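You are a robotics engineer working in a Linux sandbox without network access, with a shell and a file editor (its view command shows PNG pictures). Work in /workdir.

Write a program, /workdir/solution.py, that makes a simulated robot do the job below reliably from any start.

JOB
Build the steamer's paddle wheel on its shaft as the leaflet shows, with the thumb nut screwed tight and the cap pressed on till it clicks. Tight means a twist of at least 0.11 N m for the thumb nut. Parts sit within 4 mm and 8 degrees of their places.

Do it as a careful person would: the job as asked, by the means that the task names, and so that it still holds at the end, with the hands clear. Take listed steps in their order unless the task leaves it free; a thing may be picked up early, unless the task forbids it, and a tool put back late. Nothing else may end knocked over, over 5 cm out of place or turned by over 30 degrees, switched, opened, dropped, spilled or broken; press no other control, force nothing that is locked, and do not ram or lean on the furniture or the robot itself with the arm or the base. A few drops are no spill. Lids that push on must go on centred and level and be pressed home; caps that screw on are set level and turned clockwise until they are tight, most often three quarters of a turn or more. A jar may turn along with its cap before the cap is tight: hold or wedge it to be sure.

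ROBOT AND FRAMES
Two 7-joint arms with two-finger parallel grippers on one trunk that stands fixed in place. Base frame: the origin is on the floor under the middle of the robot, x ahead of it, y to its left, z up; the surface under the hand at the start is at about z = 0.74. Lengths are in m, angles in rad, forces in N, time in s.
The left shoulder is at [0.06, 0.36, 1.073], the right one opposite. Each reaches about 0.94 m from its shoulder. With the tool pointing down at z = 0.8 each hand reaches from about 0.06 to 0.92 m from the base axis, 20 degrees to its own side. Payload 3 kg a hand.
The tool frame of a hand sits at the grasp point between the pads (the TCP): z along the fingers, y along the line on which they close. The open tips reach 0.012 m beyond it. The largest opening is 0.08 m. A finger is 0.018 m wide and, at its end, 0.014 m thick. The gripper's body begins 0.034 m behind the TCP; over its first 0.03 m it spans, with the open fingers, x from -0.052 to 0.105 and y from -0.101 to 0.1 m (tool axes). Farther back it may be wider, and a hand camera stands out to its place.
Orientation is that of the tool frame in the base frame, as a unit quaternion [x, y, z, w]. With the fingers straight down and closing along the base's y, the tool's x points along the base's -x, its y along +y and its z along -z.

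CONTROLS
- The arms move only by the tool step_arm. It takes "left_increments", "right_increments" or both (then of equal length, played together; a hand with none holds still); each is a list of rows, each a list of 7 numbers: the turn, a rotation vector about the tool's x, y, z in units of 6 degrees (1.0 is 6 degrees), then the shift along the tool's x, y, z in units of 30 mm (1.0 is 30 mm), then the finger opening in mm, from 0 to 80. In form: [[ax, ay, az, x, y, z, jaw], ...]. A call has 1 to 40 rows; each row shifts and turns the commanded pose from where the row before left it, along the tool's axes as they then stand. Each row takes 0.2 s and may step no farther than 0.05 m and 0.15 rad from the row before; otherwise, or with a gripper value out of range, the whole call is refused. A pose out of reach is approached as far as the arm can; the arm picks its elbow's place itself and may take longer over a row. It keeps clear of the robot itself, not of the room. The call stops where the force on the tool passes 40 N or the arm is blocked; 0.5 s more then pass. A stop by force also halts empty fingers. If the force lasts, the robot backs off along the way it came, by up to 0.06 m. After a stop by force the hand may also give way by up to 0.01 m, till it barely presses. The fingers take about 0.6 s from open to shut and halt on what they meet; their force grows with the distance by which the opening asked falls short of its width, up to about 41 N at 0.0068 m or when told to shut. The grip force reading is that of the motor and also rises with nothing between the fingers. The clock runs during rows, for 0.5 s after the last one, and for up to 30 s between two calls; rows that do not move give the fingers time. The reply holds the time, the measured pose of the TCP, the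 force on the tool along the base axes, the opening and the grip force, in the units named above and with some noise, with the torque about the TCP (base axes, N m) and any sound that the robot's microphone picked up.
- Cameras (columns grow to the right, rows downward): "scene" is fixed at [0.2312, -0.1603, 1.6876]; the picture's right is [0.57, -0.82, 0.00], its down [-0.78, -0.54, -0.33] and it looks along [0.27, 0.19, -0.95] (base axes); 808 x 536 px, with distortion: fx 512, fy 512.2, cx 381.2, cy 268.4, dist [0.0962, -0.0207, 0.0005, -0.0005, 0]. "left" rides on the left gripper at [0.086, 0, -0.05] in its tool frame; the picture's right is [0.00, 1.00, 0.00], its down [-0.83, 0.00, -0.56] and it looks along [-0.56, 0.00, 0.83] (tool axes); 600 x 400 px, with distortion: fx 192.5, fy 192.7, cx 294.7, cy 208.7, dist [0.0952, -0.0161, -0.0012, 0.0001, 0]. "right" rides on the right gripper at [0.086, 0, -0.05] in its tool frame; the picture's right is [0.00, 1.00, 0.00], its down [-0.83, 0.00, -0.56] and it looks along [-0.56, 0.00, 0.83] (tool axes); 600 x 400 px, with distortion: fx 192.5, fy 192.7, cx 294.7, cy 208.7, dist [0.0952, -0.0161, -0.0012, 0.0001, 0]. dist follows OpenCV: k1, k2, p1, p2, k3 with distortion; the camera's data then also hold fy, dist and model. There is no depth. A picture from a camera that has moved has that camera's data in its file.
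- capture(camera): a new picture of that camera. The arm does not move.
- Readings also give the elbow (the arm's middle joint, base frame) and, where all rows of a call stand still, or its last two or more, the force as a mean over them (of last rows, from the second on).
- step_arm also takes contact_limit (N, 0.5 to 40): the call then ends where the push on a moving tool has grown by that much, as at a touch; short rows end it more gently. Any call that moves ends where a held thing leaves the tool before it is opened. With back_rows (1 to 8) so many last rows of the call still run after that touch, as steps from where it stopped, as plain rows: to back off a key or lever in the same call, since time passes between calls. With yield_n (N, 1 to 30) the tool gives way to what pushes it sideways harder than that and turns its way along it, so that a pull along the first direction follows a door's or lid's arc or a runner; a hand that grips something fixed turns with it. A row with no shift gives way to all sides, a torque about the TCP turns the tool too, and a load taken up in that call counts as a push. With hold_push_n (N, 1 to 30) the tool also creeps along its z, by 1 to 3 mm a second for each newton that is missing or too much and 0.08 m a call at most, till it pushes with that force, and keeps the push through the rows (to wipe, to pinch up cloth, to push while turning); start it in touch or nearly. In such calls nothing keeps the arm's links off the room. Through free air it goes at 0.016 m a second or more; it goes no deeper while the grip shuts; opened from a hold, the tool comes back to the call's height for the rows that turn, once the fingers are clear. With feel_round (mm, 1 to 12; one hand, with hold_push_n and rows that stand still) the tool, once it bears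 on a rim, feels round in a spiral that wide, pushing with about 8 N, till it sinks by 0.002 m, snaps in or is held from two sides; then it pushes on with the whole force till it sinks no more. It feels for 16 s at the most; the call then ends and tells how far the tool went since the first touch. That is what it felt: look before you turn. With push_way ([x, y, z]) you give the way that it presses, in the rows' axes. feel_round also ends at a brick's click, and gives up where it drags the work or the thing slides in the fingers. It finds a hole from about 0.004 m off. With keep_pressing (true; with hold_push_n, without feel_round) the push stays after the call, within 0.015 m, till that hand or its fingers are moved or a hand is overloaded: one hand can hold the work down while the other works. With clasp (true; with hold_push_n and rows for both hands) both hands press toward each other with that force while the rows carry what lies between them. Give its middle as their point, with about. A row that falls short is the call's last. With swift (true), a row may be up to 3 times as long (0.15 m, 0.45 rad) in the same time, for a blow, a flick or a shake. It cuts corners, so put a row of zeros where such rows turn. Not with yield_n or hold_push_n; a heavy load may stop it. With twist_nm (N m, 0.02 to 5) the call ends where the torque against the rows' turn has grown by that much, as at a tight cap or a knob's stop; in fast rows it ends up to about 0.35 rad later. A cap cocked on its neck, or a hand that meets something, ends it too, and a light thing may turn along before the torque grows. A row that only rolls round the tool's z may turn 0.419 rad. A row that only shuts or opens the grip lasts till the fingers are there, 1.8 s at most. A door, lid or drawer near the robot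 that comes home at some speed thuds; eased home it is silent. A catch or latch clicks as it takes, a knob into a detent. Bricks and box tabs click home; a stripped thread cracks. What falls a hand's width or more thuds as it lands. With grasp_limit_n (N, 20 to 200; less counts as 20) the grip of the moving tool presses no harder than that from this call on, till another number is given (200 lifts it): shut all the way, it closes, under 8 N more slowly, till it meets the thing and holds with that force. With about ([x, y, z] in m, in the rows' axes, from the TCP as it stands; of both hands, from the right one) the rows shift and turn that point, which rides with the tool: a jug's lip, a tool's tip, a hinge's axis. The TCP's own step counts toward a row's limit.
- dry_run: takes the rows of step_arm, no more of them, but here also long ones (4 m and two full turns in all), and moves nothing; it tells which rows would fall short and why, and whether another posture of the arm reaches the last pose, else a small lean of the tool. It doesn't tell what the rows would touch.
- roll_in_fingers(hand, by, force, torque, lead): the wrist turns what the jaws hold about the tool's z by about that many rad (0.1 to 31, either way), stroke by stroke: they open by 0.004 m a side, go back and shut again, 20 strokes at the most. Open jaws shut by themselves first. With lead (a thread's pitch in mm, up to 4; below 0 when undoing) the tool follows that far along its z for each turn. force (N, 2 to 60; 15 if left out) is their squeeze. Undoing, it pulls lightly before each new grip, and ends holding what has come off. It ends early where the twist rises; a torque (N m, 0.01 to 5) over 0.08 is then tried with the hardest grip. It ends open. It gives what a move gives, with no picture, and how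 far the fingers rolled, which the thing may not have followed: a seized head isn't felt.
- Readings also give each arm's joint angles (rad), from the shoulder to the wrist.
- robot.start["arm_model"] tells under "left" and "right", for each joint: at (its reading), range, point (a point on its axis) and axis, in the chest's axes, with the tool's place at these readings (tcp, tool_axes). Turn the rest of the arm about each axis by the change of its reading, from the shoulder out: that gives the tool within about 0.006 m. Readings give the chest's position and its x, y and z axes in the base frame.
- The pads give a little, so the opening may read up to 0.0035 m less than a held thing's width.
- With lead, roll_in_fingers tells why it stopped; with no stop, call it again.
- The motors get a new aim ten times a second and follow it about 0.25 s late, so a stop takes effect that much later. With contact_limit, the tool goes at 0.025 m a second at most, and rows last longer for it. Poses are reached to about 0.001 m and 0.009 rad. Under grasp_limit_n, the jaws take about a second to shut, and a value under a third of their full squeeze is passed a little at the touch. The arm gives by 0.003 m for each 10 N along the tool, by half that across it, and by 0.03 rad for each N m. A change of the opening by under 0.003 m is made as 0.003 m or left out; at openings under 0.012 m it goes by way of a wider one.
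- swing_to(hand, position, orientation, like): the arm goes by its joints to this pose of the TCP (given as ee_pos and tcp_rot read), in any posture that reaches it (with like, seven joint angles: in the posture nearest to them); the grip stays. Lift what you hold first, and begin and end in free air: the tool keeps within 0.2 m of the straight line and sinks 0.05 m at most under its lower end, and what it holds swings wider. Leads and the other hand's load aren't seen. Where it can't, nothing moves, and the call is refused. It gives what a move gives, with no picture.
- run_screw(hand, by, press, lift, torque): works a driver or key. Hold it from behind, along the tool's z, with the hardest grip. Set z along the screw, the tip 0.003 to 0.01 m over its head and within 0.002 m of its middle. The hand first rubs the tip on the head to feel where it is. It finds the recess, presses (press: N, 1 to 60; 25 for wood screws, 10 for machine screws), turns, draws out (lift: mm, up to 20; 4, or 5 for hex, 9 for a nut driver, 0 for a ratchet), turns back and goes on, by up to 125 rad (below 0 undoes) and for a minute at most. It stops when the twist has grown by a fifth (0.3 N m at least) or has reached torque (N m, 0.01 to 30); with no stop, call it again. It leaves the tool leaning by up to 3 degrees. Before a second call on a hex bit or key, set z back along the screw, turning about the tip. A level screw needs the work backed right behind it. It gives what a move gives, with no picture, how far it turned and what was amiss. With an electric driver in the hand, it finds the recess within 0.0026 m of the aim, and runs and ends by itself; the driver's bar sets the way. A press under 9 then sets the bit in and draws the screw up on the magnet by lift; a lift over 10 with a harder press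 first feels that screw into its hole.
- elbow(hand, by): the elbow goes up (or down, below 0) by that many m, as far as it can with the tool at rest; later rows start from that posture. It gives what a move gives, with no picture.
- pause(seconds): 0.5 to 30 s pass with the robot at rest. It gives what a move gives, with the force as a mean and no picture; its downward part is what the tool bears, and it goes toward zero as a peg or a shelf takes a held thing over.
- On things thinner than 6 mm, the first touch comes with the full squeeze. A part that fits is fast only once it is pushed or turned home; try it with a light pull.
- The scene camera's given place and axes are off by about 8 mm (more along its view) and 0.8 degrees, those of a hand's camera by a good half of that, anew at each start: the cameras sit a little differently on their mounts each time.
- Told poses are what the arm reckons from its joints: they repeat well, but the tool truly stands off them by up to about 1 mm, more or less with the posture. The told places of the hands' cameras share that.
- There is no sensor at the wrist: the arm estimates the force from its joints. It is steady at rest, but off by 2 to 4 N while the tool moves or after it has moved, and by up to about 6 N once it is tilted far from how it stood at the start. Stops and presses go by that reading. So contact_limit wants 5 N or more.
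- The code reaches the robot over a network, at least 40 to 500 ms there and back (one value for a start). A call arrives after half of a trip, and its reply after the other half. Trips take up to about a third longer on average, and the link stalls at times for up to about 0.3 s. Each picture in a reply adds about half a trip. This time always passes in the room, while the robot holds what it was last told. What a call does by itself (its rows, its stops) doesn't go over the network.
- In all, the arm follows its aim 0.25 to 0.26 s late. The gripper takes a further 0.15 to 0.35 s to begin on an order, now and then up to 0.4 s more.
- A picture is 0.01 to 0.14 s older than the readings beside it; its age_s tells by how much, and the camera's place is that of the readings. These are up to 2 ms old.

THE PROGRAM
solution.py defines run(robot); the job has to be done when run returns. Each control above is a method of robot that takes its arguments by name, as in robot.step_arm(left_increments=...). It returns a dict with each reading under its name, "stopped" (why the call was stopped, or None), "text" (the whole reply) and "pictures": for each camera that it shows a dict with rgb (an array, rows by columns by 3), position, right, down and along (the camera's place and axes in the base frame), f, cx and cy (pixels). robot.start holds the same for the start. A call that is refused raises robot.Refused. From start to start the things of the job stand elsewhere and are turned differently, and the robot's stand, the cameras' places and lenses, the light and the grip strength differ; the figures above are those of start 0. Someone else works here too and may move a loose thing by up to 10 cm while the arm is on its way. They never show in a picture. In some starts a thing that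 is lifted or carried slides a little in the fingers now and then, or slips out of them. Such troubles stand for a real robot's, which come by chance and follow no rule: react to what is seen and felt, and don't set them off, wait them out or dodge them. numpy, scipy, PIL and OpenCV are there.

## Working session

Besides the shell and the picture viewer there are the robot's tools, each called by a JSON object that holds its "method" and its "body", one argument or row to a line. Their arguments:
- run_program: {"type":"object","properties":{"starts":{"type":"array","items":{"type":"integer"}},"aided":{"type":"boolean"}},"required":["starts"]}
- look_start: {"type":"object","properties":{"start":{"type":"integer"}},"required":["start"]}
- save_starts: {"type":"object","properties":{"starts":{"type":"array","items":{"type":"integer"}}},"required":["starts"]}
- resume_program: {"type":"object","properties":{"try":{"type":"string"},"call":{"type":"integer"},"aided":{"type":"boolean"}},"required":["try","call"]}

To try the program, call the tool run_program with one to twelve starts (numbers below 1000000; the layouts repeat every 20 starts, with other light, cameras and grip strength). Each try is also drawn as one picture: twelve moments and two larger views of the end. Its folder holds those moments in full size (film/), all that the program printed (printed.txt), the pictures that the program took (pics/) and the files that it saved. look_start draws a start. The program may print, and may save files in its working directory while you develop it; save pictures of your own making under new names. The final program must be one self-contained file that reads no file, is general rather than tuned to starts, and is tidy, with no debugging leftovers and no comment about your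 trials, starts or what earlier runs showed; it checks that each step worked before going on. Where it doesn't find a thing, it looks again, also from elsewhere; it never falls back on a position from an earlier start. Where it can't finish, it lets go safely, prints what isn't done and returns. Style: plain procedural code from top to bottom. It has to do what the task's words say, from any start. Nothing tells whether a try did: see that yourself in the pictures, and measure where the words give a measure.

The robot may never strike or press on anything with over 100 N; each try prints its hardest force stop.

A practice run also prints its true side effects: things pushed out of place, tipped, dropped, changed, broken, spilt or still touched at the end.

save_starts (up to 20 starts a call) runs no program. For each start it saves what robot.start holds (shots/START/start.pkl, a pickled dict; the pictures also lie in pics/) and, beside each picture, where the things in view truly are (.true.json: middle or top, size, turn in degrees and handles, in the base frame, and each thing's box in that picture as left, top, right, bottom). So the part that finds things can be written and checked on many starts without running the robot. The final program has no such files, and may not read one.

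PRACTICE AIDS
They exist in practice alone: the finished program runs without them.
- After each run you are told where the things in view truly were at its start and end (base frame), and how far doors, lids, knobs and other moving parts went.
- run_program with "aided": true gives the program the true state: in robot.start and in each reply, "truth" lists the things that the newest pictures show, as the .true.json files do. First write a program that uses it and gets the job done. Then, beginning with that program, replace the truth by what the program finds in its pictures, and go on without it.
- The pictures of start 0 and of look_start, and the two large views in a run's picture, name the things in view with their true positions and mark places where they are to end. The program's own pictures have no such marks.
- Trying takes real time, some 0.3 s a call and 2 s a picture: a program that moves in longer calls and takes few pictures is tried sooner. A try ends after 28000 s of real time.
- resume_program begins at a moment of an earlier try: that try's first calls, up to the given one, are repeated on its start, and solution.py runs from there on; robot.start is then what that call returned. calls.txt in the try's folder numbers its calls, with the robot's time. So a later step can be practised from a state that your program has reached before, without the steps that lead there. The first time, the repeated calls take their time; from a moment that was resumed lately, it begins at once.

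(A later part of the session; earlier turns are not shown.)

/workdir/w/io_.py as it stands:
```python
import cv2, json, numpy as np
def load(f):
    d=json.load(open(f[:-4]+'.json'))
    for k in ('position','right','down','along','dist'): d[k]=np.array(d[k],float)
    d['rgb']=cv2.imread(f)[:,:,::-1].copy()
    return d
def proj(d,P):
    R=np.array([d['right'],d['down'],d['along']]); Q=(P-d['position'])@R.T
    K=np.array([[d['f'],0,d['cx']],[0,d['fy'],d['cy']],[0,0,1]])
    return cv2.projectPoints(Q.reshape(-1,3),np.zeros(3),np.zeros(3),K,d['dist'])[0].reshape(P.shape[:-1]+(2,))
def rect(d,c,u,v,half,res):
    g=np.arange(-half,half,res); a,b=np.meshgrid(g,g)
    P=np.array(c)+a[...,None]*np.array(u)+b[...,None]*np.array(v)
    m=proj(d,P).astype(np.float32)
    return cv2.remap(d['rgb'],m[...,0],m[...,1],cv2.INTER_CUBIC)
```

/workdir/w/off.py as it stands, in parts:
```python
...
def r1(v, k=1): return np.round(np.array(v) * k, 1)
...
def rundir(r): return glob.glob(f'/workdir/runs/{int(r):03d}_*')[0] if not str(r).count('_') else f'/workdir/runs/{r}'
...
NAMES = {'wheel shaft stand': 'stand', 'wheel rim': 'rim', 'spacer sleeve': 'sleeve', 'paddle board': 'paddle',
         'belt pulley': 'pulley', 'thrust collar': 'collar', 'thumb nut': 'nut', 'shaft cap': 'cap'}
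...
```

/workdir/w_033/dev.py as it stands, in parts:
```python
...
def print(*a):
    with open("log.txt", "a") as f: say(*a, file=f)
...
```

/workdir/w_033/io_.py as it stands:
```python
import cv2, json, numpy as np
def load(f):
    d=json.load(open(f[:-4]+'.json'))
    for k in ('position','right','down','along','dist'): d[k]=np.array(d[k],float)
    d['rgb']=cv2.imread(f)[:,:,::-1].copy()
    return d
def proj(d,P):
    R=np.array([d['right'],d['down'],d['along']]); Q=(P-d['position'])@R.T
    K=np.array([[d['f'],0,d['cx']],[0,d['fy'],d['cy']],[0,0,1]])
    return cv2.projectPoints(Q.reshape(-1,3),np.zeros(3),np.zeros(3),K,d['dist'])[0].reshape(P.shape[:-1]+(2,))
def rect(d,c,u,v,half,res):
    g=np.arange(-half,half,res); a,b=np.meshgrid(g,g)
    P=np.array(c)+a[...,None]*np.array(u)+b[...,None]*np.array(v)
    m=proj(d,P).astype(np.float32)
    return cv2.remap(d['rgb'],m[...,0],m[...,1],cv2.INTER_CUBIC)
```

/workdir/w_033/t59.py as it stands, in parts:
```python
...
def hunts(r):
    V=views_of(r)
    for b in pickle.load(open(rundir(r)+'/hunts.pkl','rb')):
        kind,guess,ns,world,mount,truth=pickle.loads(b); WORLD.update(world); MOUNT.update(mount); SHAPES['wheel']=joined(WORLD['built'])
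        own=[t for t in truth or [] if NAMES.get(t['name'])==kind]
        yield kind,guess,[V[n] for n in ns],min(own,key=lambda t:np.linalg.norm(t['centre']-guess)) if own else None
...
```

```bash
cd /workdir/w; sed -n 331,660p p7_job.py; cat m12.py; cat t80.py; cat mk.py
```

```text
    spots = apply(WORLD["board"]["pose"], lattice(span(0.11, 0.01), span(0.27, 0.01), 0)) * (1, 1, 0)
    clear = cKDTree(points[:, :2]).query(spots[:, :2])[0]
    poses = [(frame(spots[n], yaw) @ level, clear[n])
             for n in np.argsort(-clear)[:120:4] for yaw in span(165, 30) * DEG]
    costs = [effort(hand, pose, part["hold"]["width"] + 13, points) - 150 * min(gap, 0.09) for pose, gap in poses]
    note("set down", part["kind"], r1(upright / DEG), r1(lean / DEG), r1(min(costs)))  #DEV
    if np.isfinite(min(costs)):
        take_turn(hand)
        travel(hand, raised(poses[np.argmin(costs)][0], 0.02))
    aim = ARM[hand]["aim"]
    glide(hand, raised(aim, BOARD_Z + hanging(hand, aim) - 0.004 - aim[2, 3]), pace=0.0012, contact_limit=5)
    let_go(hand)


def lower(part, seat, depth, enough):
    """Brings the held part over its seat, steering by pictures of both, and lowers its foot to that depth.

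    If it bears on the shaft's shoulder, it is pushed harder, and one with a square hole is turned to and fro.
    If it bears on anything else, it is tried a little nearer and farther, as the camera judges that least well.
    """
    kind, hand, turn, high = part["kind"], part["hand"], plan_seat(part, seat), SHAFT_TIP + 0.03
    entry = seat[2, 3] + 6 * MM if kind == "paddle" else SHAFT_TIP
    stages = [(0.03, 0.035), (0.014, 0.01), (0.004, 0.005)][kind != "paddle":]
    pushes = [(7, 0), (14, 0)] + [(10, 5), (10, -5), (10, 10), (10, -10)] * (kind in ("rim", "pulley"))

    def over(height, nudge=0.0, more=0):
        pose = raised(seat_pose(seat, turn + more * DEG), height - seat[2, 3]) @ inv(part["pose"])
        return frame(nudge * unit(pose[:3, 0] * (1, 1, 0))) @ pose

    take_turn(hand)
    travel(hand, over(high))
    for nudge in np.array([0, 0, 1, -1, 2, -2]) * (1.2 if kind == "paddle" else 0.7) * MM:
        views = []
        for height, pace in stages:
            aim_at_wheel(part, views)
            glide(hand, over(entry + height, nudge), pace=pace, contact_limit=8)
        for limit, more in pushes:
            if more:
                glide(hand, over(foot_height(part) + 2 * MM, nudge, more))
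            glide(hand, over(depth, nudge, more), pace=0.0015, contact_limit=limit)
            note("lowered", kind, r1(foot_height(part), 1000), "of", r1(depth, 1000), "nudge", r1(nudge, 1000), more)  #DEV
            if not enough < foot_height(part) < entry - 3 * MM:
                break
        if foot_height(part) < enough and holding(part):
            return turn
        glide(hand, raised(ARM[hand]["aim"], high - foot_height(part)), pace=0.015)
    set_down(hand)
    raise Setback(f"the {kind} does not go on")


def height_over_seat(part, seat, turn, views):
    """How far over its seat the views show a part that was let go on the wheel; infinite if they do not show it."""
    kind, wheel = part["kind"], WORLD["wheel"]
    part["pose"] = seat_pose(seat, turn)
    if kind == "paddle":
        loosen(part, 0.3, 0.3, 0.3, 2, 0.5, 2)
    else:
        search(views, part, z=np.arange(-2, 82 if kind == "sleeve" else 34, 1.0), yaw=span(12 * (kind == "rim"), 1.5),
               blocks=others(part))
        loosen(part, 1, 1, 2, 2, 2, 3 * (kind in ANGULAR))
    fit(views, [standing(wheel, views[0]["hand"]), part], others(part, wheel))
    offset = inv(seat_pose(seat, turn)) @ part["pose"]
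    note("on wheel", sm(offset), r1(part["match"] * 100))  #DEV
    if part["match"] < 0.5:
        return np.inf
    if not built("rim"):
        wheel["pose"] = wheel["pose"] @ frame(yaw=yaw_of(offset))
    return offset[2, 3]


def seated(part, seat, turn, hand):
    """Whether the part that was let go sits in its place; if it does not seem to, it is looked at from two sides."""
    height = height_over_seat(part, seat, turn, [look(hand)])
    if height > 2.5 * MM:
        middle = apply(seat_pose(seat), middle_of(part["kind"]))
        views = [view_from(hand, middle, 0.2, yaw * DEG, 0) for yaw in (-50, 50)]
        height = height_over_seat(part, seat, turn, views) if sight(views, WORLD["wheel"], reach=2) else np.inf
    if np.isinf(height):
        raise Setback(f"the {part['kind']} is not seen on the wheel")
    return height < 2.5 * MM


def build_in(part, seat):
    WORLD["things"] = [thing for thing in WORLD["things"] if thing is not part]
    WORLD["built"].append((part["kind"], seat))
    SHAPES["wheel"] = joined(WORLD["built"])


def leaning(slot, lean):
    """A paddle that leans sideways in its slot."""
    return item("paddle", seat_pose(slot) @ twist([0, 0, 5 * MM, lean, 0, 0]) @ frame((0, 0, -5 * MM)))


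def lean_in(slot, views):
    """How far the paddle in this slot is seen to lean. If it is not seen there, it counts as lost."""
    rest = [(kind, seat) for kind, seat in WORLD["built"] if not np.allclose(seat, slot)]
    blocks, leans = [(SHAPES[kind], seat_pose(seat)) for kind, seat in rest], span(9, 1.5) * DEG
    scores = [search(views, leaning(slot, lean), blocks=blocks).max() for lean in leans]
    note("lean", r1(leans[np.argmax(scores)] / DEG), r1(max(scores), 100))  #DEV
    if max(scores) < 0.12:
        WORLD.update(built=rest, things=WORLD["things"] + [item("paddle", frame())])
        SHAPES["wheel"] = joined(rest)
        raise Setback("a paddle is out of its slot")
    return leans[np.argmax(scores)]


def leaning_slots():
    """Looks down on the wheel from two sides for paddles that do not stand straight."""
    hand, wheel = ARM["busy"], WORLD["wheel"]
    views = [view_from(hand, apply(wheel["pose"], (0, 0, 0.09)), 0.21, yaw * DEG, -22 * DEG) for yaw in (-45, 45)]
    if not sight(views, wheel):
        raise Setback("the stand is not where it was")
    return [n for n, slot in enumerate(SLOTS) if abs(lean_in(slot, views)) > 4 * DEG]


def right_paddles():
    """Sets upright any paddle that leans in its slot, so that the top rim meets all their tabs."""
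    hand, wheel = "right", WORLD["wheel"]
    for _ in range(12):
        wanted = leaning_slots()
        if not wanted:
            return
        slot = next_slot(hand, wanted)

        def grip(lean=0.0):
            upright = seat_pose(slot) @ top_hold("paddle", np.pi, LEAN)
            return frame(apply(leaning(slot, lean)["pose"], (0, 0, 0.064)) - upright[:3, 3]) @ upright

        take_turn(hand)
        travel(hand, raised(grip(), 0.035), jaw=16)
        views = [look(hand)]
        if not sight(views, wheel):
            raise Setback("the stand is not where it was")
        astride = grip(lean_in(slot, views))
        glide(hand, raised(astride, 0.024), pace=0.008)
        if not glide(hand, astride, pace=0.004, contact_limit=6):
            glide(hand, grip(), pace=0.002)
            glide(hand, jaw=0)
            glide(hand, jaw=14)
        glide(hand, raised(ARM[hand]["aim"], 0.035), pace=0.01)
    raise Unfinished("the paddles do not stay upright")


def screw_down(nut):
    """Runs the nut down its thread and turns it on till it takes the stand round with it."""
    hand, wheel, points = nut["hand"], WORLD["wheel"], obstacles(WORLD["wheel"])
    grip = apply(wheel["pose"], (0, 0, (SEAT["nut"] + GRIP["nut"][0]) * MM))
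    yaw = yaw_of(ARM[hand]["aim"]) + np.pi
    yaw += min(span(90, 15) * DEG, key=lambda turn: abs(turn) + max(
        effort(hand, pointing(grip, yaw + turn + more * DEG), 40, points) for more in (-40, 0, 40)))
    glide(hand, jaw=40)
    glide(hand, pointing(grip + (0, 0, foot_height(nut) - SEAT["nut"] * MM), yaw))
    for _ in range(6):
        reply = call("roll_in_fingers", hand, by=25, lead=1.25, force=15, torque=0.16)
        if not reply["stopped"]:
            continue
        before = wheel["pose"]
        glide(hand, pointing(grip, yaw + 20 * DEG), jaw=40)
        glide(hand, jaw=0)
        for turn in (5, -10, -25):
            glide(hand, pointing(grip, yaw + turn * DEG))
            sight([look(hand)], wheel, reach=1, turn=16)
            note("tighten", turn, r1(yaw_of(inv(before) @ wheel["pose"]) / DEG))  #DEV
            if yaw_of(inv(before) @ wheel["pose"]) < -7 * DEG:
                return
    raise Unfinished("the thumb nut does not come tight")


def press_home(cap):
    """Pushes the cap down the shaft, harder each time, till it is heard to click."""
    hand = cap["hand"]
    for limit in (12, 20, 30):
        glide(hand, raised(ARM[hand]["aim"], -0.012), pace=0.002, contact_limit=limit)
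        note("cap", limit, r1(foot_height(cap), 1000))  #DEV
        if any(word in ARM["reading"]["text"] for word in ("snap", "click")):
            return
    raise Setback("the cap does not click")


def retrieve(part, hand, hold):
    """Picks up a fallen part: a paddle so that it can go straight on, any other to stand it on the board again."""
    pick(part, hand, hold)
    if part["kind"] != "paddle":
        regroup()
    elif hold["aside"]:
        hand_over(part)


def fit_next():
    """The leaflet's next step: takes the part, sets it in its place and sees that it sits there."""
    name = steps_left()[0]
    kind = name.split()[-1]
    free = [n for n, slot in enumerate(SLOTS) if not any(np.allclose(slot, seat) for seat in built("paddle"))]
    seats = [SLOTS[n] for n in free] if kind == "paddle" else [frame((0, 0, SEAT[name] * MM))]
    part = ARM["left"]["load"] or ARM["right"]["load"]
    if part:
        hand = part["hand"]
    else:
        parts = [thing for thing in WORLD["things"] if thing["kind"] == kind]
        for part, seat in product(parts, seats):
            offset = inv(seat_pose(seat)) @ part["pose"]
            if kind != "cap" and np.linalg.norm(offset[:3, 3]) < 2.5 * MM and tilt_of(offset) < 10 * DEG:
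                return build_in(part, seat)
        if kind == "rim":
            parts = [min(parts, key=lambda part: np.linalg.norm((part["pose"] - WORLD["wheel"]["pose"])[:2, 3]))]
        part, hand, hold = plan_grasp(parts)
        if part["fallen"]:
            return retrieve(part, hand, hold)
        if name == "top rim":
            right_paddles()
    seat = next_slot(hand, free) if kind == "paddle" else seats[0]
    if not part["hand"]:
        pick(part, hand, hold)
    turn = lower(part, seat, *np.array(DEPTH[kind]) * MM)
    if kind == "nut":
        screw_down(part)
    if kind == "cap":
        press_home(part)
    let_go(hand)
    if kind == "cap" or seated(part, seat, turn, hand):
        build_in(part, seat)
    elif kind == "nut":
        raise Unfinished("the thumb nut jams before it is down")
    else:
        print(f"The {name} has caught above its place and is taken off again.")
        part["fallen"] = True


# ---------------------------------------------------------------- the job

STEPS = ["rim", "sleeve"] + ["paddle"] * 8 + ["top rim", "pulley", "collar", "nut", "cap"]


def steps_left():
    return STEPS[len(WORLD["built"]) - 1:]


def take_stock():
    WORLD.update(things=[], leaflet=frame((0.88, 0, BOARD_Z)), built=[("stand", np.eye(4))])
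    WORLD.update(wall=0.5, shifted=np.zeros(3), tours=0)
    SHAPES["wheel"] = joined(WORLD["built"])
    views = survey()
    parts = [item(kind, frame()) for kind in ("wheel", "rim", "rim", "sleeve", "pulley", "nut", "collar", "cap")]
    WORLD.update(things=WORLD["things"] + parts, wheel=parts[0])
    locate_all(parts, views)


def free_hand(hand, keep):
    """Opens fingers that have lost their load, and sets down a load that is not to be kept."""
    part = ARM[hand]["load"]
    if part and not holding(part):
        part.update(pose=frame(), hand=None)
        ARM[hand]["load"] = None
    elif part and not keep:
        set_down(hand)
    if not ARM[hand]["load"] and ARM[hand]["jaw"] == 0:
        glide(hand, jaw=min(80, gap_of(hand) / MM + 14))


def regroup():
    """Looks where the things are now. A hand keeps its load only if that can go on the wheel as it is held."""
    for hand in HANDS:
        part = ARM[hand]["load"]
        free_hand(hand, part and not part["hold"]["aside"] and (part["kind"] == "paddle" or not part["fallen"]))
    wheel = WORLD["wheel"]
    views = locate_all([wheel])
    if not (ARM["left"]["load"] or ARM["right"]["load"]):
        lost = [thing for thing in loose_things()
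                if thing is not wheel and ("tried" in thing or not unmoved(thing, views))]
        note("lost", [thing["kind"] for thing in lost])  #DEV
        for thing in lost:
            thing.pop("place", None)
            thing["pose"] = frame()
        for thing in lost:
            track_down(thing, views)


def persist(step):
    """Does a step, and after each setback does it anew."""
    for attempt in range(7):
        try:
            if attempt:
                regroup()
            return step()
        except (Setback, ARM["robot"].Refused) as setback:
            print(f"Setback: {setback}.")
            say(f"#{DEV['n']} Setback: {setback}."); save(f"sb{DEV['n']}")  #DEV
    raise Unfinished("one setback followed another")


def put_back():
    """Returns the stand to where it stood, if it had to be shifted far."""
    if np.linalg.norm(WORLD["shifted"]) > 0.03:
        move_wheel(frame(-WORLD["shifted"]) @ WORLD["wheel"]["pose"])


def stand_back():
    """Sets down whatever is still held, and lifts both hands clear."""
    for hand in HANDS:
        try:
            free_hand(hand, keep=False)
            glide(hand, raised(ARM[hand]["aim"], max(0, FREE_Z + 0.05 - ARM[hand]["aim"][2, 3])))
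        except (Setback, ARM["robot"].Refused) as trouble:
            print(f"The {hand} hand is not clear: {trouble}.")


def run(robot):
    wake(robot)
    try:
        take_stock()
        for _ in range(3 * len(STEPS)):
            if steps_left():
                persist(fit_next)
        persist(put_back)
    except (Unfinished, Setback, robot.Refused) as trouble:
        print(f"Stopped: {trouble}.")
    stand_back()
    print(f"Not fitted: {', '.join(steps_left())}." if steps_left() else "The paddle wheel is built.")

_run, _build_in, _lower = run, build_in, lower
def build_in(part, seat):
    _build_in(part, seat); save(f"{len(WORLD['built']) - 1}")
def inject(part, seat):
    hand, rng = part["hand"], DEV["rng"]
    start = ARM[hand]["aim"]; top = raised(start, max(0, FREE_Z + 0.01 + hanging(hand, start) - start[2, 3]))
    goal = seat_pose(seat)[:3, 3]; share = rng.uniform(-0.25, 1)
    if share < 0:
        glide(hand, raised(top, share * 0.5), pace=0.045); glide(hand, jaw=part["hold"]["width"] + 6, rest=1)
    else:
        glide(hand, top, pace=0.045)
        way = top[:3, :3].T @ ((goal - top[:3, 3]) * (1, 1, 0)); n = 10
        rows = [[0, 0, 0, *map(float, way / n / 0.03), 0 if k < share * n - 1 else part["hold"]["width"] + 6] for k in range(n)]
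        ARM["reading"] = ARM["robot"].step_arm(**{hand + "_increments": rows}); ARM[hand]["aim"] = tool_of(hand)
        glide(hand, jaw=part["hold"]["width"] + 6, rest=1)
    glide(hand, jaw=0)
    say(f"#{DEV['n']} DROP {steps_left()[0]} {share:.2f}"); print(f"#{DEV['n']} DROP {steps_left()[0]} {share:.2f}")
def lower(part, seat, *a):
    k = len(WORLD["built"]) - 1
    if k in DEV["drops"]:
        DEV["drops"].remove(k); take_turn(part["hand"]); inject(part, seat)
    return _lower(part, seat, *a)
ODDS = {0: .3, 1: .2, 10: .35, 11: .55, 12: .55, 13: .6, 14: .6}
def run(robot):
    DEV['loud']=0.4
    rng = DEV["rng"] = np.random.default_rng(int(robot.start["pictures"]["left"]["rgb"].sum()))
    DEV["drops"] = [k for k, p in ODDS.items() if rng.random() < p] + [int(rng.integers(2, 10))] * (rng.random() < .6)
    try:
        if robot.start["time_s"] > 1:
            DEV["drops"] = []; restore(robot); go_on()
        else: _run(Spy(robot))
    except Exception:
        import traceback; say(traceback.format_exc()[-400:])
    save('end'); say('left', len(steps_left()), open("log.txt").read().split("\n")[-4:-2])
def go_on():
    WORLD.setdefault("wall", WORLD["board"]["pose"][1, 3] + 0.535)
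    try:
        regroup()
        for _ in range(30):
            if steps_left(): persist(fit_next)
    except (Unfinished, Setback) as trouble:
        print(f"Stopped: {trouble}.")
    stand_back()
"""all recorded close hunts, anew"""
from off import *
from multiprocessing import Pool
def jobs():
    out=[]
    for f in sorted(glob.glob('/workdir/runs/0[2-9]*/hunts.pkl')):
        r=f.split('/')[3]
        if r<'023' or r[9:]=='417': continue
        H=pickle.load(open(f,'rb'))
        for i,h in enumerate(H):
            kind,guess,ns,W,M,last=pickle.loads(h)
            own=[t for t in last or [] if NAMES.get(t['name'])==kind]
            known=[apply(t['pose'],middle_of(kind)) for t in W['things'] if t['kind']==kind]+[apply(W['wheel']['pose']@s,middle_of(kind)) for k,s in W['built'] if k==kind]
            own=[t for t in own if t['tilt']>20 or all(np.linalg.norm(k-t['centre'])>0.012 for k in known)]
            t=min(own,key=lambda t:np.linalg.norm(t['centre']-guess)) if own else None
            out.append((r,i,t))
    return out
def one(j):
    r,i,t=j; kind,guess,ns,W,M,last=pickle.loads(pickle.load(open(rundir(r)+'/hunts.pkl','rb'))[i])
    WORLD.clear(); WORLD.update(W); MOUNT.clear(); MOUNT.update(M); SHAPES['wheel']=joined(W['built'])
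    V=views_of(r,ns); t0=time.time()
    p=hunt(kind,[V[n] for n in ns],guess+lattice(*[span(0.028,0.004)]*3))
    inside=t is not None and np.abs(t['centre']-guess).max()<0.03
    return f"{r[:3]}/{r[9:]}#{i} {kind} {'IN ' if inside else 'out'} s{p['score']*100:.0f} m{p['match']*100:.0f} n{p['seen']:.0f} tilt {tilt_of(p['pose'])/DEG:.0f}/{t and t['tilt']} err {t and r1(np.linalg.norm(t['centre']-p['middle']),1000)} {time.time()-t0:.0f}s"
if __name__=='__main__':
    J=[j for j in jobs() if len(sys.argv)<2 or any(a in j[0] for a in sys.argv[1:])]
    with Pool(2) as P:
        for s in P.imap(one,J): print(s,flush=True)
"""mk.py main.py [state.pkl] -> solution.py"""
import sys,glob,base64,zlib
s=''.join(open(f).read() for f in sorted(glob.glob('/workdir/w/p[0-9]_*.py')))
if len(sys.argv)>1:
    s+=open('/workdir/w/dev.py').read()
    if len(sys.argv)>2: s+='STATE=%r\n'%base64.b64encode(zlib.compress(open(sys.argv[2],'rb').read())).decode()
    s+=open(sys.argv[1]).read()
else:
    s=''.join(l for l in s.splitlines(True) if not l.rstrip().endswith('#DEV'))
compile(s,'solution.py','exec'); open('/workdir/solution.py','w').write(s); print(len(s.split('\n')),'lines')
```

```bash
cd /workdir/w; sleep 100; ps aux | grep t80 | wc -l; tail -25 h_new.txt; wc -l h_new.txt; cat dev.py; cat off.py; cat t73.py
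```

```text
4
033/529#1 cap IN  s94 m97 n118 tilt 4/0 err 0.7 10s
033/529#2 paddle IN  s118 m85 n569 tilt 90/90 err 0.9 8s
033/529#3 paddle IN  s118 m90 n566 tilt 89/90 err 0.8 8s
033/529#4 paddle IN  s118 m88 n566 tilt 89/90 err 1.0 10s
033/529#5 paddle IN  s117 m87 n567 tilt 89/90 err 0.8 9s
033/529#6 paddle IN  s119 m86 n568 tilt 90/90 err 0.5 9s
033/529#7 paddle IN  s95 m91 n565 tilt 91/90 err 0.7 8s
033/530#0 paddle IN  s91 m94 n520 tilt 90/90 err 1.6 9s
033/530#1 pulley IN  s130 m100 n537 tilt 0/0 err 0.6 11s
033/530#2 collar IN  s175 m81 n320 tilt 2/0 err 1.8 10s
033/531#0 rim IN  s71 m77 n7377 tilt 0/0 err 0.9 14s
033/531#1 rim out s24 m35 n4823 tilt 132/49 err 15.8 16s
033/531#2 rim out s15 m31 n2784 tilt 117/49 err 28.5 15s
033/531#3 rim out s20 m35 n2315 tilt 71/49 err 22.4 14s
033/531#4 rim out s13 m32 n2320 tilt 85/49 err 25.7 14s
033/531#5 rim out s13 m32 n2500 tilt 102/49 err 78.8 15s
033/531#6 rim out s15 m37 n2290 tilt 99/49 err 51.8 15s
033/531#7 rim out s10 m34 n2504 tilt 88/49 err 87.2 15s
033/531#8 rim out s13 m34 n2618 tilt 116/49 err 63.9 15s
033/531#9 rim IN  s41 m81 n5711 tilt 49/49 err 1.6 16s
033/531#10 rim IN  s43 m83 n5481 tilt 49/49 err 1.4 15s
033/532#0 paddle IN  s85 m87 n400 tilt 158/22 err 1.2 8s
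033/532#1 pulley IN  s124 m100 n544 tilt 1/0 err 0.3 9s
033/532#2 nut IN  s100 m89 n422 tilt 1/0 err 2.5 11s
033/532#3 cap out s20 m24 n267 tilt 69/90 err 301.3 10s
183 h_new.txt


# ======================= DEV HARNESS
import pickle, time, base64, zlib, sys
np.set_printoptions(suppress=True, linewidth=220)
DEV = {"n": 0, "truth": {}, "views": [], "loud": 1}
NAMES = {'wheel shaft stand': 'stand', 'wheel rim': 'rim', 'spacer sleeve': 'sleeve', 'paddle board': 'paddle',
         'belt pulley': 'pulley', 'thrust collar': 'collar', 'thumb nut': 'nut', 'shaft cap': 'cap'}
say = print
def print(*a):
    with open("log.txt", "a") as f: say(*a, file=f)
def sm(T): return np.round(untwist(T) / np.repeat([MM, DEG], 3), 1)
def r1(v, k=1): return np.round(np.array(v) * k, 1)
class Spy:
    def __init__(s, robot): s.r = robot; s.start = robot.start; s.Refused = robot.Refused
    def __getattr__(s, name):
        def f(**kw):
            DEV["n"] += 1; t = time.time()
            r = getattr(s.r, name)(**kw)
            DEV["last"] = r.get("truth") or DEV.get("last")
            hand = kw.get("hand") or kw.get("camera") or [k for k in kw if k.endswith("increments")][0].split("_")[0]
            if name != "capture":
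                known = ("time_s", "left_", "right_", "chest", "left joints allow", "right joints allow")
                extra = [l for l in r["text"].split("\n") if l.strip() and not l.strip().startswith(known) and l.strip() != r["stopped"]]
                opts = {k: v for k, v in kw.items() if not k.endswith("increments") and k not in ("hand", "position", "orientation", "like")}
                if opts or extra or r["stopped"] or DEV["loud"] > 1:
                    print(f"#{DEV['n']} t{r['time_s']:.0f} {name} {hand[0]} {opts} p{r1(r[hand + '_ee_pos'], 1000)} F{r1(r[hand + '_contact_force'])} Tz{r[hand + '_ft_torque'][2]:.2f} gap{r[hand + '_finger_gap'] * 1000:.1f} gf{r[hand + '_gripper_force']:.0f}", (r["stopped"] or "")[:75], *extra)
            return r
        return f
_look, _fit = look, fit
def look(hand):
    v = _look(hand); v["n"] = DEV["n"]
    DEV["views"].append({k: v[k] for k in ("n", "hand", "told", "tool", "gap")})
    pickle.dump(DEV["views"], open("views.pkl", "wb"))
    audit(v)
    return v
def fit(views, things, blocks=(), **kw):
    before = [t["pose"].copy() for t in things]
    _fit(views, things, blocks, **kw)
    if not DEV["loud"] or sys._getframe(1).f_code.co_name == "hunt": return
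    DEV.setdefault("fits", []).append({"views": [(v["n"], v["slack"], v["bias"]) for v in views], "before": before, "things": [dict(t) for t in things], "built": list(WORLD.get("built", [])), "mount": dict(MOUNT), "kw": kw,
        "blocks": [([k for k in SHAPES if SHAPES[k] is b][0], p) for b, p in blocks]})
    pickle.dump(DEV["fits"], open("fits.pkl", "wb"))
    if DEV["loud"] > 0.5: print(f" fit{len(DEV['fits']) - 1}", [v["n"] for v in views][-3:], *[f"| {t['kind']} {'in ' + str(sm(t['pose'] @ twist([0,0,0,0,np.pi,0]))) if t['hand'] else str(r1(t['pose'][:3, 3], 1000)) + f' y{yaw_of(t['pose']) / DEG:.1f}'} d{sm(inv(b) @ t['pose'])} m{t['match']:.2f} n{t['seen']:.0f}" for t, b in list(zip(things, before))[:3]])
def save(name):
    arm = {k: v for k, v in ARM.items() if k not in ("robot", "reading")}
    pickle.dump((arm, MOUNT, WORLD, DEV["n"], DEV["views"], {k: v for k, v in ARM["reading"].items() if k != "pictures"}), open(f"state_{name}.pkl", "wb"))
    print(f"== saved {name} at call {DEV['n']} t{ARM['reading']['time_s']:.0f}")
def restore(robot):
    arm, mount, world, DEV["n"], DEV["views"], reading = pickle.loads(zlib.decompress(base64.b64decode(STATE)))
    ARM.update(arm, robot=Spy(robot), reading=reading); MOUNT.update(mount); WORLD.update(world)
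    SHAPES["wheel"] = joined(WORLD["built"])
def note(*a): print(" ", *a)
def truth(kind):
    return [(r1(t["centre"], 1000).tolist(), t["yaw"], t["tilt"]) for t in DEV["last"] or [] if NAMES.get(t["name"]) == kind]
def part_of(kind): return [p for p in WORLD["things"] if p["kind"] == kind][0]
MID = {"wheel": 78.5, "rim": 9, "sleeve": 24, "paddle": 36, "pulley": 6, "collar": 5, "nut": 7, "cap": 7.5}
def audit(v):
    if not WORLD.get("wheel") or not DEV.get("last"): return
    mine = [(t["kind"], (tool_of(t["hand"]) if t["hand"] else np.eye(4)) @ t["pose"], bool(t["hand"])) for t in WORLD["things"] if t["kind"] in MID]
    mine += [(k, WORLD["wheel"]["pose"] @ s, False) for k, s in WORLD["built"][1:]]
    for t in DEV["last"]:
        k = NAMES.get(t["name"], "").replace("stand", "wheel")
        own = [(np.array(t["centre"]) - apply(p, (0, 0, MID[k] * MM)), h) for kk, p, h in mine if kk == k]
        if not own: continue
        d, h = min(own, key=lambda o: np.linalg.norm(o[0]))
        key = (k, tuple(np.round(np.array(t["centre"]) / 0.006)))
        if (np.linalg.norm(d[:3 if h else 2]) > (2.8 if h else 5) * MM or t["tilt"] > (1 if h else 2)) and key not in DEV.setdefault("told", set()):
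            DEV["told"].add(key); print(f"  TRUTH #{DEV['n']} {k}{' held' * h} at {r1(t['centre'], 1000)} off {r1(d, 1000)} tilt {t['tilt']}")
def twist_now(hand): return r1([ARM["robot"].r.pause(seconds=1)[hand + "_ft_torque"][2] for _ in "ab"], 100) + 0 * DEV.update(n=DEV["n"] + 2).__sizeof__()
def near_truth(part):
    own = [t for t in DEV.get("last") or [] if NAMES.get(t["name"]) == part["kind"]]
    if not own: return "no truth"
    t = min(own, key=lambda t: np.linalg.norm(t["centre"] - part["middle"])); return f"truth off {r1(t['centre'] - part['middle'], 1000)} tilt {t['tilt']}"
def keep_hunt(kind, guess, close):
    DEV.setdefault("hunts", []).append(pickle.dumps((kind, guess, [v["n"] for v in close], WORLD, MOUNT, DEV.get("last")))); pickle.dump(DEV["hunts"], open("hunts.pkl", "wb"))
def drop_at(hand, goal, share):
    """carry toward the goal and open the fingers on the way"""
    start = ARM[hand]["aim"]; top = raised(start, max(0, FREE_Z + hanging(hand, start) - start[2, 3]))
    part = ARM[hand]["load"]
    if share < 0: glide(hand, raised(top, share * 0.12), pace=0.045)
    else:
        glide(hand, top, pace=0.045); glide(hand, frame((goal - top[:3, 3]) * (share, share, 0)) @ top)
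    at = tool_of(hand) @ part["pose"]
    glide(hand, jaw=GRIP[part["kind"]][1] + 6, rest=2)
    part.update(pose=at, hand=None); ARM[hand]["load"] = None
    return at
"""offline access to a run"""
import sys,os,glob,pickle,time,json; sys.path.insert(0,'/workdir/w')
for _f in sorted(glob.glob('/workdir/w/p[0-9]_*.py')): exec(open(_f).read())
from io_ import load
DEV={}
def note(*a): pass
def keep_hunt(*a): pass
def near_truth(*a): pass
def r1(v, k=1): return np.round(np.array(v) * k, 1)
_s=open('/workdir/w/vis.py').read(); exec(_s[_s.index('def draw('):])
def rundir(r): return glob.glob(f'/workdir/runs/{int(r):03d}_*')[0] if not str(r).count('_') else f'/workdir/runs/{r}'
def views_of(r,only=None):
    d=rundir(r); out={}
    F=sorted([f for f in glob.glob(d+'/pics/*.png') if '/000_' not in f and 'scene' not in f],key=lambda f:int(os.path.basename(f).split('_')[0]))
    for m,f in list(zip(pickle.load(open(d+'/views.pkl','rb'))[::-1],F[::-1]))[::-1]:
        assert m['hand'] in f
        if only and m['n'] not in only: continue
        v=make_view(m['hand'],load(f),m['tool'],m['gap']); v['cam']=v['told']; v['told']=m['told']; v['file']=f"      {m['n']}{m['hand'][0]}.png"; v['path']=f; v['n']=m['n']; out[m['n']]=v
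    return out
def redo(r,k,V=None):
    V=V or views_of(r); f=pickle.load(open(rundir(r)+'/fits.pkl','rb'))[k]
    MOUNT.clear(); MOUNT.update(f['mount'])
    if f['built']: SHAPES['wheel']=joined(f['built'])
    vs=[dict(V[n],slack=s,bias=b) for n,s,b in f['views']]
    return vs,f['things'],[(SHAPES[k],p) for k,p in f['blocks']],f
def mounts(): return [sm(EYE@MOUNT[h]@inv(EYE)) for h in HANDS if h in MOUNT]
NAMES = {'wheel shaft stand': 'stand', 'wheel rim': 'rim', 'spacer sleeve': 'sleeve', 'paddle board': 'paddle',
         'belt pulley': 'pulley', 'thrust collar': 'collar', 'thumb nut': 'nut', 'shaft cap': 'cap'}
def true_things(start):
    out=[]
    for f in sorted(glob.glob(f'/workdir/shots/{start%20}/pics/*.true.json')):
        for t in json.load(open(f))['things']:
            k=NAMES.get(t['name'])
            if k and not any(np.linalg.norm(o['pose'][:2,3]-t['centre'][:2])<0.004 for o in out):
                out.append(item(k,frame((*t['centre'][:2],t['foot_top_z'][0]),t['yaw']*DEG)))
    return out
def probe_views(d):
    out=[]
    for f in sorted(glob.glob(f'/workdir/runs/{d}/pics/*.png')):
        if '/000_' in f: continue
        hand=f.split('_')[-1][:-4]; v=make_view(hand,load(f)); v['tool']=v['told']@inv(EYE); v['file']=f; out.append(v)
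    return out
from off import *
def st(r,n):
    arm,mount,world,_,_,reading=pickle.load(open(rundir(r)+f'/state_{n}.pkl','rb')); ARM.update(arm,reading=reading); MOUNT.update(mount); WORLD.update(world); SHAPES['wheel']=joined(WORLD['built'])
if __name__=='__main__':
    st('031_start414','sb403'); R=ARM['reading']
    for h in HANDS: print(h,R[h+'_joint angles'],R[h+'_elbow'],R[h+'_ee_pos'],r1(apply(tool_of(h),(0,0,-.2)),1000))
    p=forward('right',np.array([1.1,0.8,0,1.4,-1,.8,-1.4]))[0]; print(r1(p[:3,3],1000),r1(apply(p,(0,0,-.2)),1000)); print(r1(ARM['right']['point'],1000), ARM['right']['range'])
```

```bash
cd /workdir/w; cat pics.py; python3 - <<'E'
from off import *
H=pickle.load(open(rundir('033_start527')+'/hunts.pkl','rb'))
for i,h in enumerate(H):
    kind,guess,ns,W,M,last=pickle.loads(h)
    print(i,kind,r1(guess,1000),ns,r1(W['wheel']['pose'][:3,3],1000),[(r1(t['centre'],1000),t['tilt']) for t in last if NAMES.get(t['name'])==kind][:2])
E
grep -n "524#\|527#" h_new.txt
```

```text
"""pics.py run n1 n2 ... : the views with these call numbers (nearest), cropped"""
from off import *
V=views_of(sys.argv[1]); ns=np.array(list(V))
ims=[]
for a in sys.argv[2:]:
    n=ns[np.abs(ns-int(a)).argmin()]; im=cv2.resize(V[n]['rgb'][60:340,130:470],None,fx=1.5,fy=1.5,interpolation=cv2.INTER_CUBIC); cv2.putText(im,str(n),(5,20),0,0.6,(0,255,0)); ims.append(im)
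ims+=[ims[0]*0]*(-len(ims)%3)
cv2.imwrite('a.png',np.vstack([np.hstack(ims[i:i+3]) for i in range(0,len(ims),3)])[...,::-1])
0 paddle [ 670.4 -220.1  791.6] [107, 111, 115] [462.1   2.4 750.4] [(array([ 490., -171.,  787.]), 0), (array([ 550., -171.,  787.]), 0)]
1 paddle [ 672.  -201.9  769. ] [317, 321, 325] [462.2   2.3 750.4] [(array([453.,  49., 811.]), 0), (array([501., -24., 811.]), 0)]
2 paddle [517.9  81.6 780.8] [424, 428, 432] [461.8   2.3 749.4] [(array([453.,  49., 811.]), 0), (array([501., -25., 811.]), 0)]
3 rim [647.4 237.7 759. ] [520, 524, 528] [461.9   2.2 750.2] [(array([462.,   3., 784.]), 0), (array([647., 238., 758.]), 0)]
4 pulley [557.4   9.7 759. ] [609, 613, 617] [459.1  94.2 749.7] [(array([557.,  10., 755.]), 0)]
5 collar [510.9  33.7 759. ] [678, 682, 686] [458.9  94.4 749.7] [(array([512.,  34., 754.]), 0)]
6 collar [ 726.9 -147.8  759. ] [692, 696, 700] [458.9  94.4 749.7] [(array([512.,  34., 754.]), 0)]
7 collar [416.4 -71.3 759. ] [704, 708, 712] [458.9  94.4 749.7] [(array([512.,  34., 754.]), 0)]
8 collar [458.6  73.2 893.8] [718, 721, 724] [458.9  94.4 749.7] [(array([512.,  34., 754.]), 0)]
9 collar [457.8  70.9 898.3] [727, 730, 733] [458.9  94.4 749.7] [(array([512.,  34., 754.]), 0)]
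10 collar [458.3  73.2 894.3] [736, 739, 742] [458.9  94.4 749.7] [(array([512.,  34., 754.]), 0)]
11 collar [458.8  74.  893.2] [745, 748, 751] [458.9  94.4 749.7] [(array([512.,  34., 754.]), 0)]
12 collar [459.1  75.4 890.2] [754, 757, 760] [458.9  94.4 749.7] [(array([512.,  34., 754.]), 0)]
13 collar [459.4  75.  890.1] [763, 766, 769] [458.9  94.4 749.7] [(array([512.,  34., 754.]), 0)]
14 collar [459.6  75.4 889.6] [772, 775, 778] [458.9  94.4 749.7] [(array([512.,  34., 754.]), 0)]
117:033/524#0 pulley IN  s120 m99 n550 tilt 2/0 err 0.8 9s
118:033/524#1 pulley IN  s94 m93 n686 tilt 0/0 err 1.1 13s
119:033/524#2 collar out s10 m35 n309 tilt 4/0 err 383.1 9s
120:033/524#3 collar out s14 m45 n249 tilt 113/0 err 387.7 9s
121:033/524#4 collar out s11 m14 n269 tilt 93/0 err 218.1 10s
122:033/524#5 collar out s108 m69 n239 tilt 83/0 err 304.6 9s
123:033/524#6 pulley IN  s110 m100 n529 tilt 1/0 err 1.3 9s
124:033/524#7 collar IN  s153 m83 n319 tilt 2/0 err 1.6 10s
125:033/524#8 collar IN  s45 m100 n19 tilt 26/0 err 2.9 13s
126:033/524#9 collar out s19 m22 n291 tilt 72/0 err 303.3 10s
127:033/524#10 collar out s42 m80 n35 tilt 113/0 err 141.9 11s
128:033/524#11 collar out s42 m100 n32 tilt 99/0 err 138.3 11s
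129:033/524#12 collar out s25 m63 n82 tilt 85/0 err 144.0 11s
130:033/524#13 collar out s58 m97 n43 tilt 102/0 err 141.6 11s
131:033/524#14 collar out s40 m100 n37 tilt 99/0 err 138.0 10s
132:033/524#15 collar IN  s69 m100 n46 tilt 21/0 err 2.3 13s
133:033/524#16 collar IN  s148 m77 n319 tilt 3/0 err 2.1 9s
134:033/524#17 nut IN  s86 m83 n418 tilt 1/0 err 1.6 11s
143:033/527#0 paddle IN  s67 m87 n431 tilt 139/41 err 1.5 9s
144:033/527#1 paddle IN  s74 m76 n374 tilt 89/90 err 9.8 8s
145:033/527#2 paddle IN  s95 m91 n430 tilt 126/54 err 1.6 10s
146:033/527#3 rim IN  s65 m87 n7444 tilt 0/0 err 0.9 14s
147:033/527#4 pulley IN  s92 m99 n491 tilt 1/0 err 0.9 11s
148:033/527#5 collar IN  s9 m100 n9 tilt 21/0 err 2.3 12s
149:033/527#6 collar out s14 m26 n286 tilt 77/0 err 310.0 9s
150:033/527#7 collar out s12 m56 n261 tilt 103/0 err 116.8 10s
151:033/527#8 collar out s29 m95 n50 tilt 119/0 err 132.4 10s
152:033/527#9 collar out s25 m95 n45 tilt 71/0 err 133.7 10s
153:033/527#10 collar out s19 m100 n23 tilt 53/0 err 143.4 10s
154:033/527#11 collar out s23 m100 n36 tilt 61/0 err 131.9 10s
155:033/527#12 collar out s30 m100 n39 tilt 61/0 err 133.3 10s
156:033/527#13 collar out s19 m100 n25 tilt 112/0 err 143.6 10s
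157:033/527#14 collar out s34 m100 n39 tilt 118/0 err 132.7 10s
```

```bash
cd /workdir/w; python3 pics.py 033_start527 678 682 686 718 721 724
```

```text
(no output)
```

View /workdir/w/a.png

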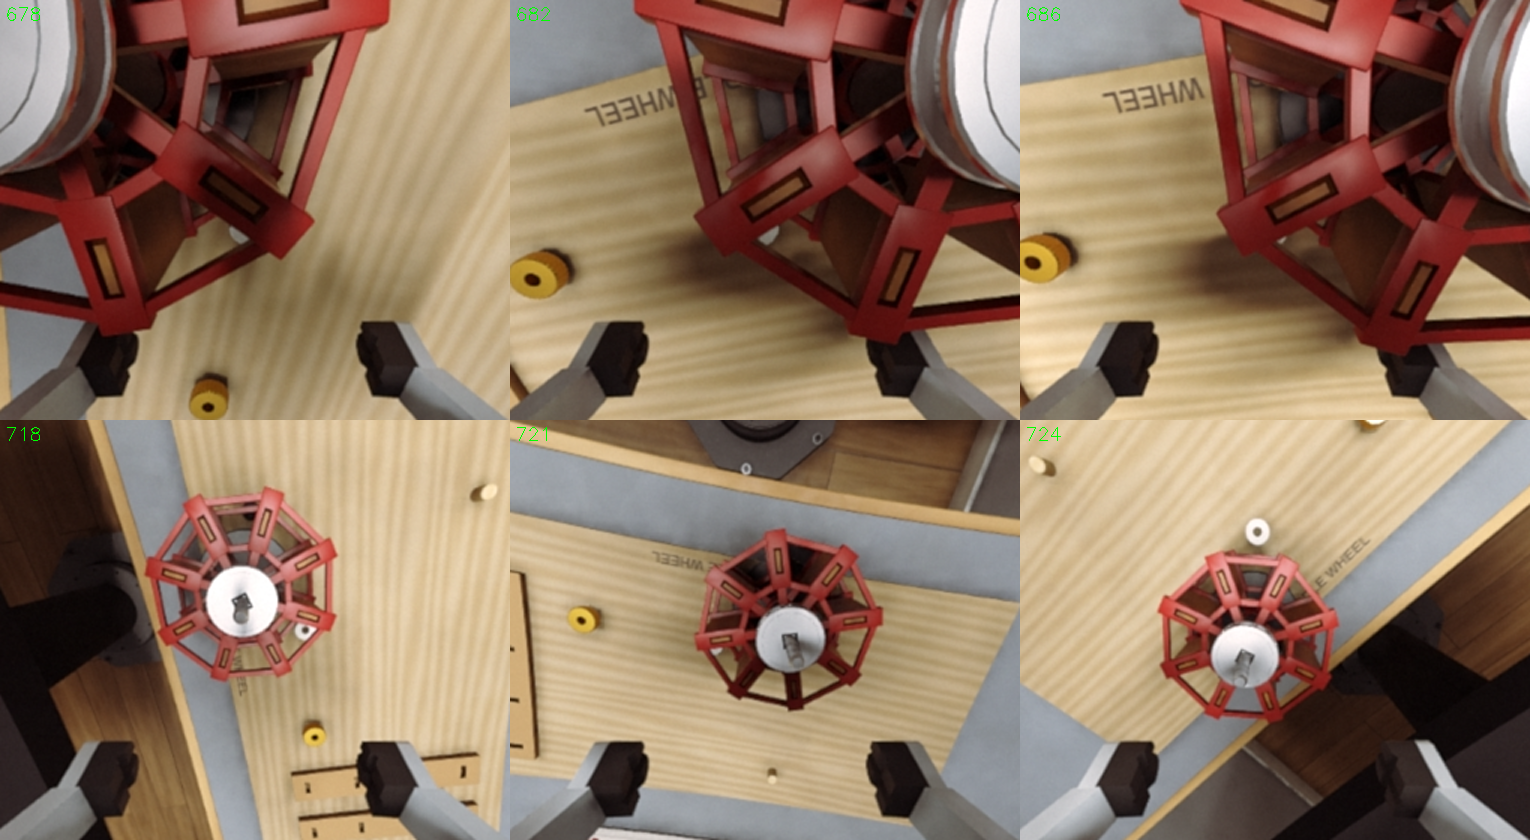

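```bash
cd /workdir/w; python3 - <<'E'
import re
R=[]
for l in open('h_new.txt'):
    m=re.match(r'(\S+) (\w+) (IN |out) s(-?\d+) m(\d+) n(\d+) tilt (\S+) err (\S+)',l)
    if not m: print(l); continue
    n,k,io,s,mm,seen,t,e=m.groups(); e=float(e) if e!='None' else 999
    R.append((int(s)*int(mm)/100,n,k,io,int(s),int(mm),int(seen),t,e))
print('good lowest'); [print(r) for r in sorted(r for r in R if r[-1]<4)[:16]]
print('bad highest (seen>70)'); [print(r) for r in sorted((r for r in R if r[-1]>=4 and r[6]>70),reverse=True)[:14]]
print(len(R))
E
ps aux | grep t80 | wc -l
```

```text
good lowest
(9.0, '033/527#5', 'collar', 'IN ', 9, 100, 9, '21/0', 2.3)
(33.21, '033/531#9', 'rim', 'IN ', 41, 81, 5711, '49/49', 1.6)
(35.69, '033/531#10', 'rim', 'IN ', 43, 83, 5481, '49/49', 1.4)
(40.56, '025/312#18', 'paddle', 'IN ', 52, 78, 594, '90/90', 2.5)
(40.87, '033/522#5', 'nut', 'IN ', 61, 67, 382, '11/180', 1.3)
(41.58, '025/312#16', 'paddle', 'IN ', 54, 77, 595, '90/90', 2.4)
(41.87, '025/312#13', 'paddle', 'IN ', 53, 79, 597, '90/90', 2.6)
(41.87, '025/312#14', 'paddle', 'IN ', 53, 79, 598, '90/90', 2.6)
(42.12, '025/312#15', 'paddle', 'IN ', 54, 78, 597, '90/90', 2.7)
(42.66, '025/312#17', 'paddle', 'IN ', 54, 79, 596, '89/90', 2.5)
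(43.07, '033/522#1', 'rim', 'IN ', 59, 73, 7452, '0/0', 1.2)
(45.0, '033/524#8', 'collar', 'IN ', 45, 100, 19, '26/0', 2.9)
(45.6, '025/312#1', 'nut', 'IN ', 60, 76, 311, '88/90', 2.5)
(46.92, '033/522#7', 'nut', 'IN ', 51, 92, 291, '90/90', 2.9)
(49.56, '025/312#7', 'nut', 'IN ', 59, 84, 290, '88/90', 2.6)
(49.88, '028/401#0', 'rim', 'IN ', 58, 86, 8442, '0/0', 1.0)
bad highest (seen>70)
(74.52, '033/524#5', 'collar', 'out', 108, 69, 239, '83/0', 304.6)
(60.3, '033/522#3', 'nut', 'IN ', 67, 90, 75, '137/180', 5.3)
(59.63, '033/522#4', 'nut', 'IN ', 67, 89, 153, '11/180', 6.3)
(56.24, '033/527#1', 'paddle', 'IN ', 74, 76, 374, '89/90', 9.8)
(54.4, '033/522#2', 'nut', 'IN ', 64, 85, 84, '141/180', 4.2)
(40.12, '025/313#7', 'paddle', 'out', 68, 59, 672, '90/90', 13.1)
(21.12, '025/317#17', 'sleeve', 'out', 33, 64, 437, '93/90', 1020.9)
(18.5, '025/317#20', 'sleeve', 'out', 37, 50, 479, '39/90', 1026.5)
(17.16, '025/316#8', 'paddle', 'out', 33, 52, 584, '127/90', 288.4)
(15.98, '025/317#2', 'cap', 'out', 34, 47, 109, '31/90', 251.2)
(15.75, '033/524#12', 'collar', 'out', 25, 63, 82, '85/0', 144.0)
(14.76, '025/317#14', 'sleeve', 'out', 36, 41, 469, '102/90', 834.7)
(12.48, '026/317#1', 'paddle', 'out', 32, 39, 447, '108/180', 368.5)
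(11.1, '025/317#16', 'sleeve', 'out', 37, 30, 501, '88/90', 850.6)
190
1
```

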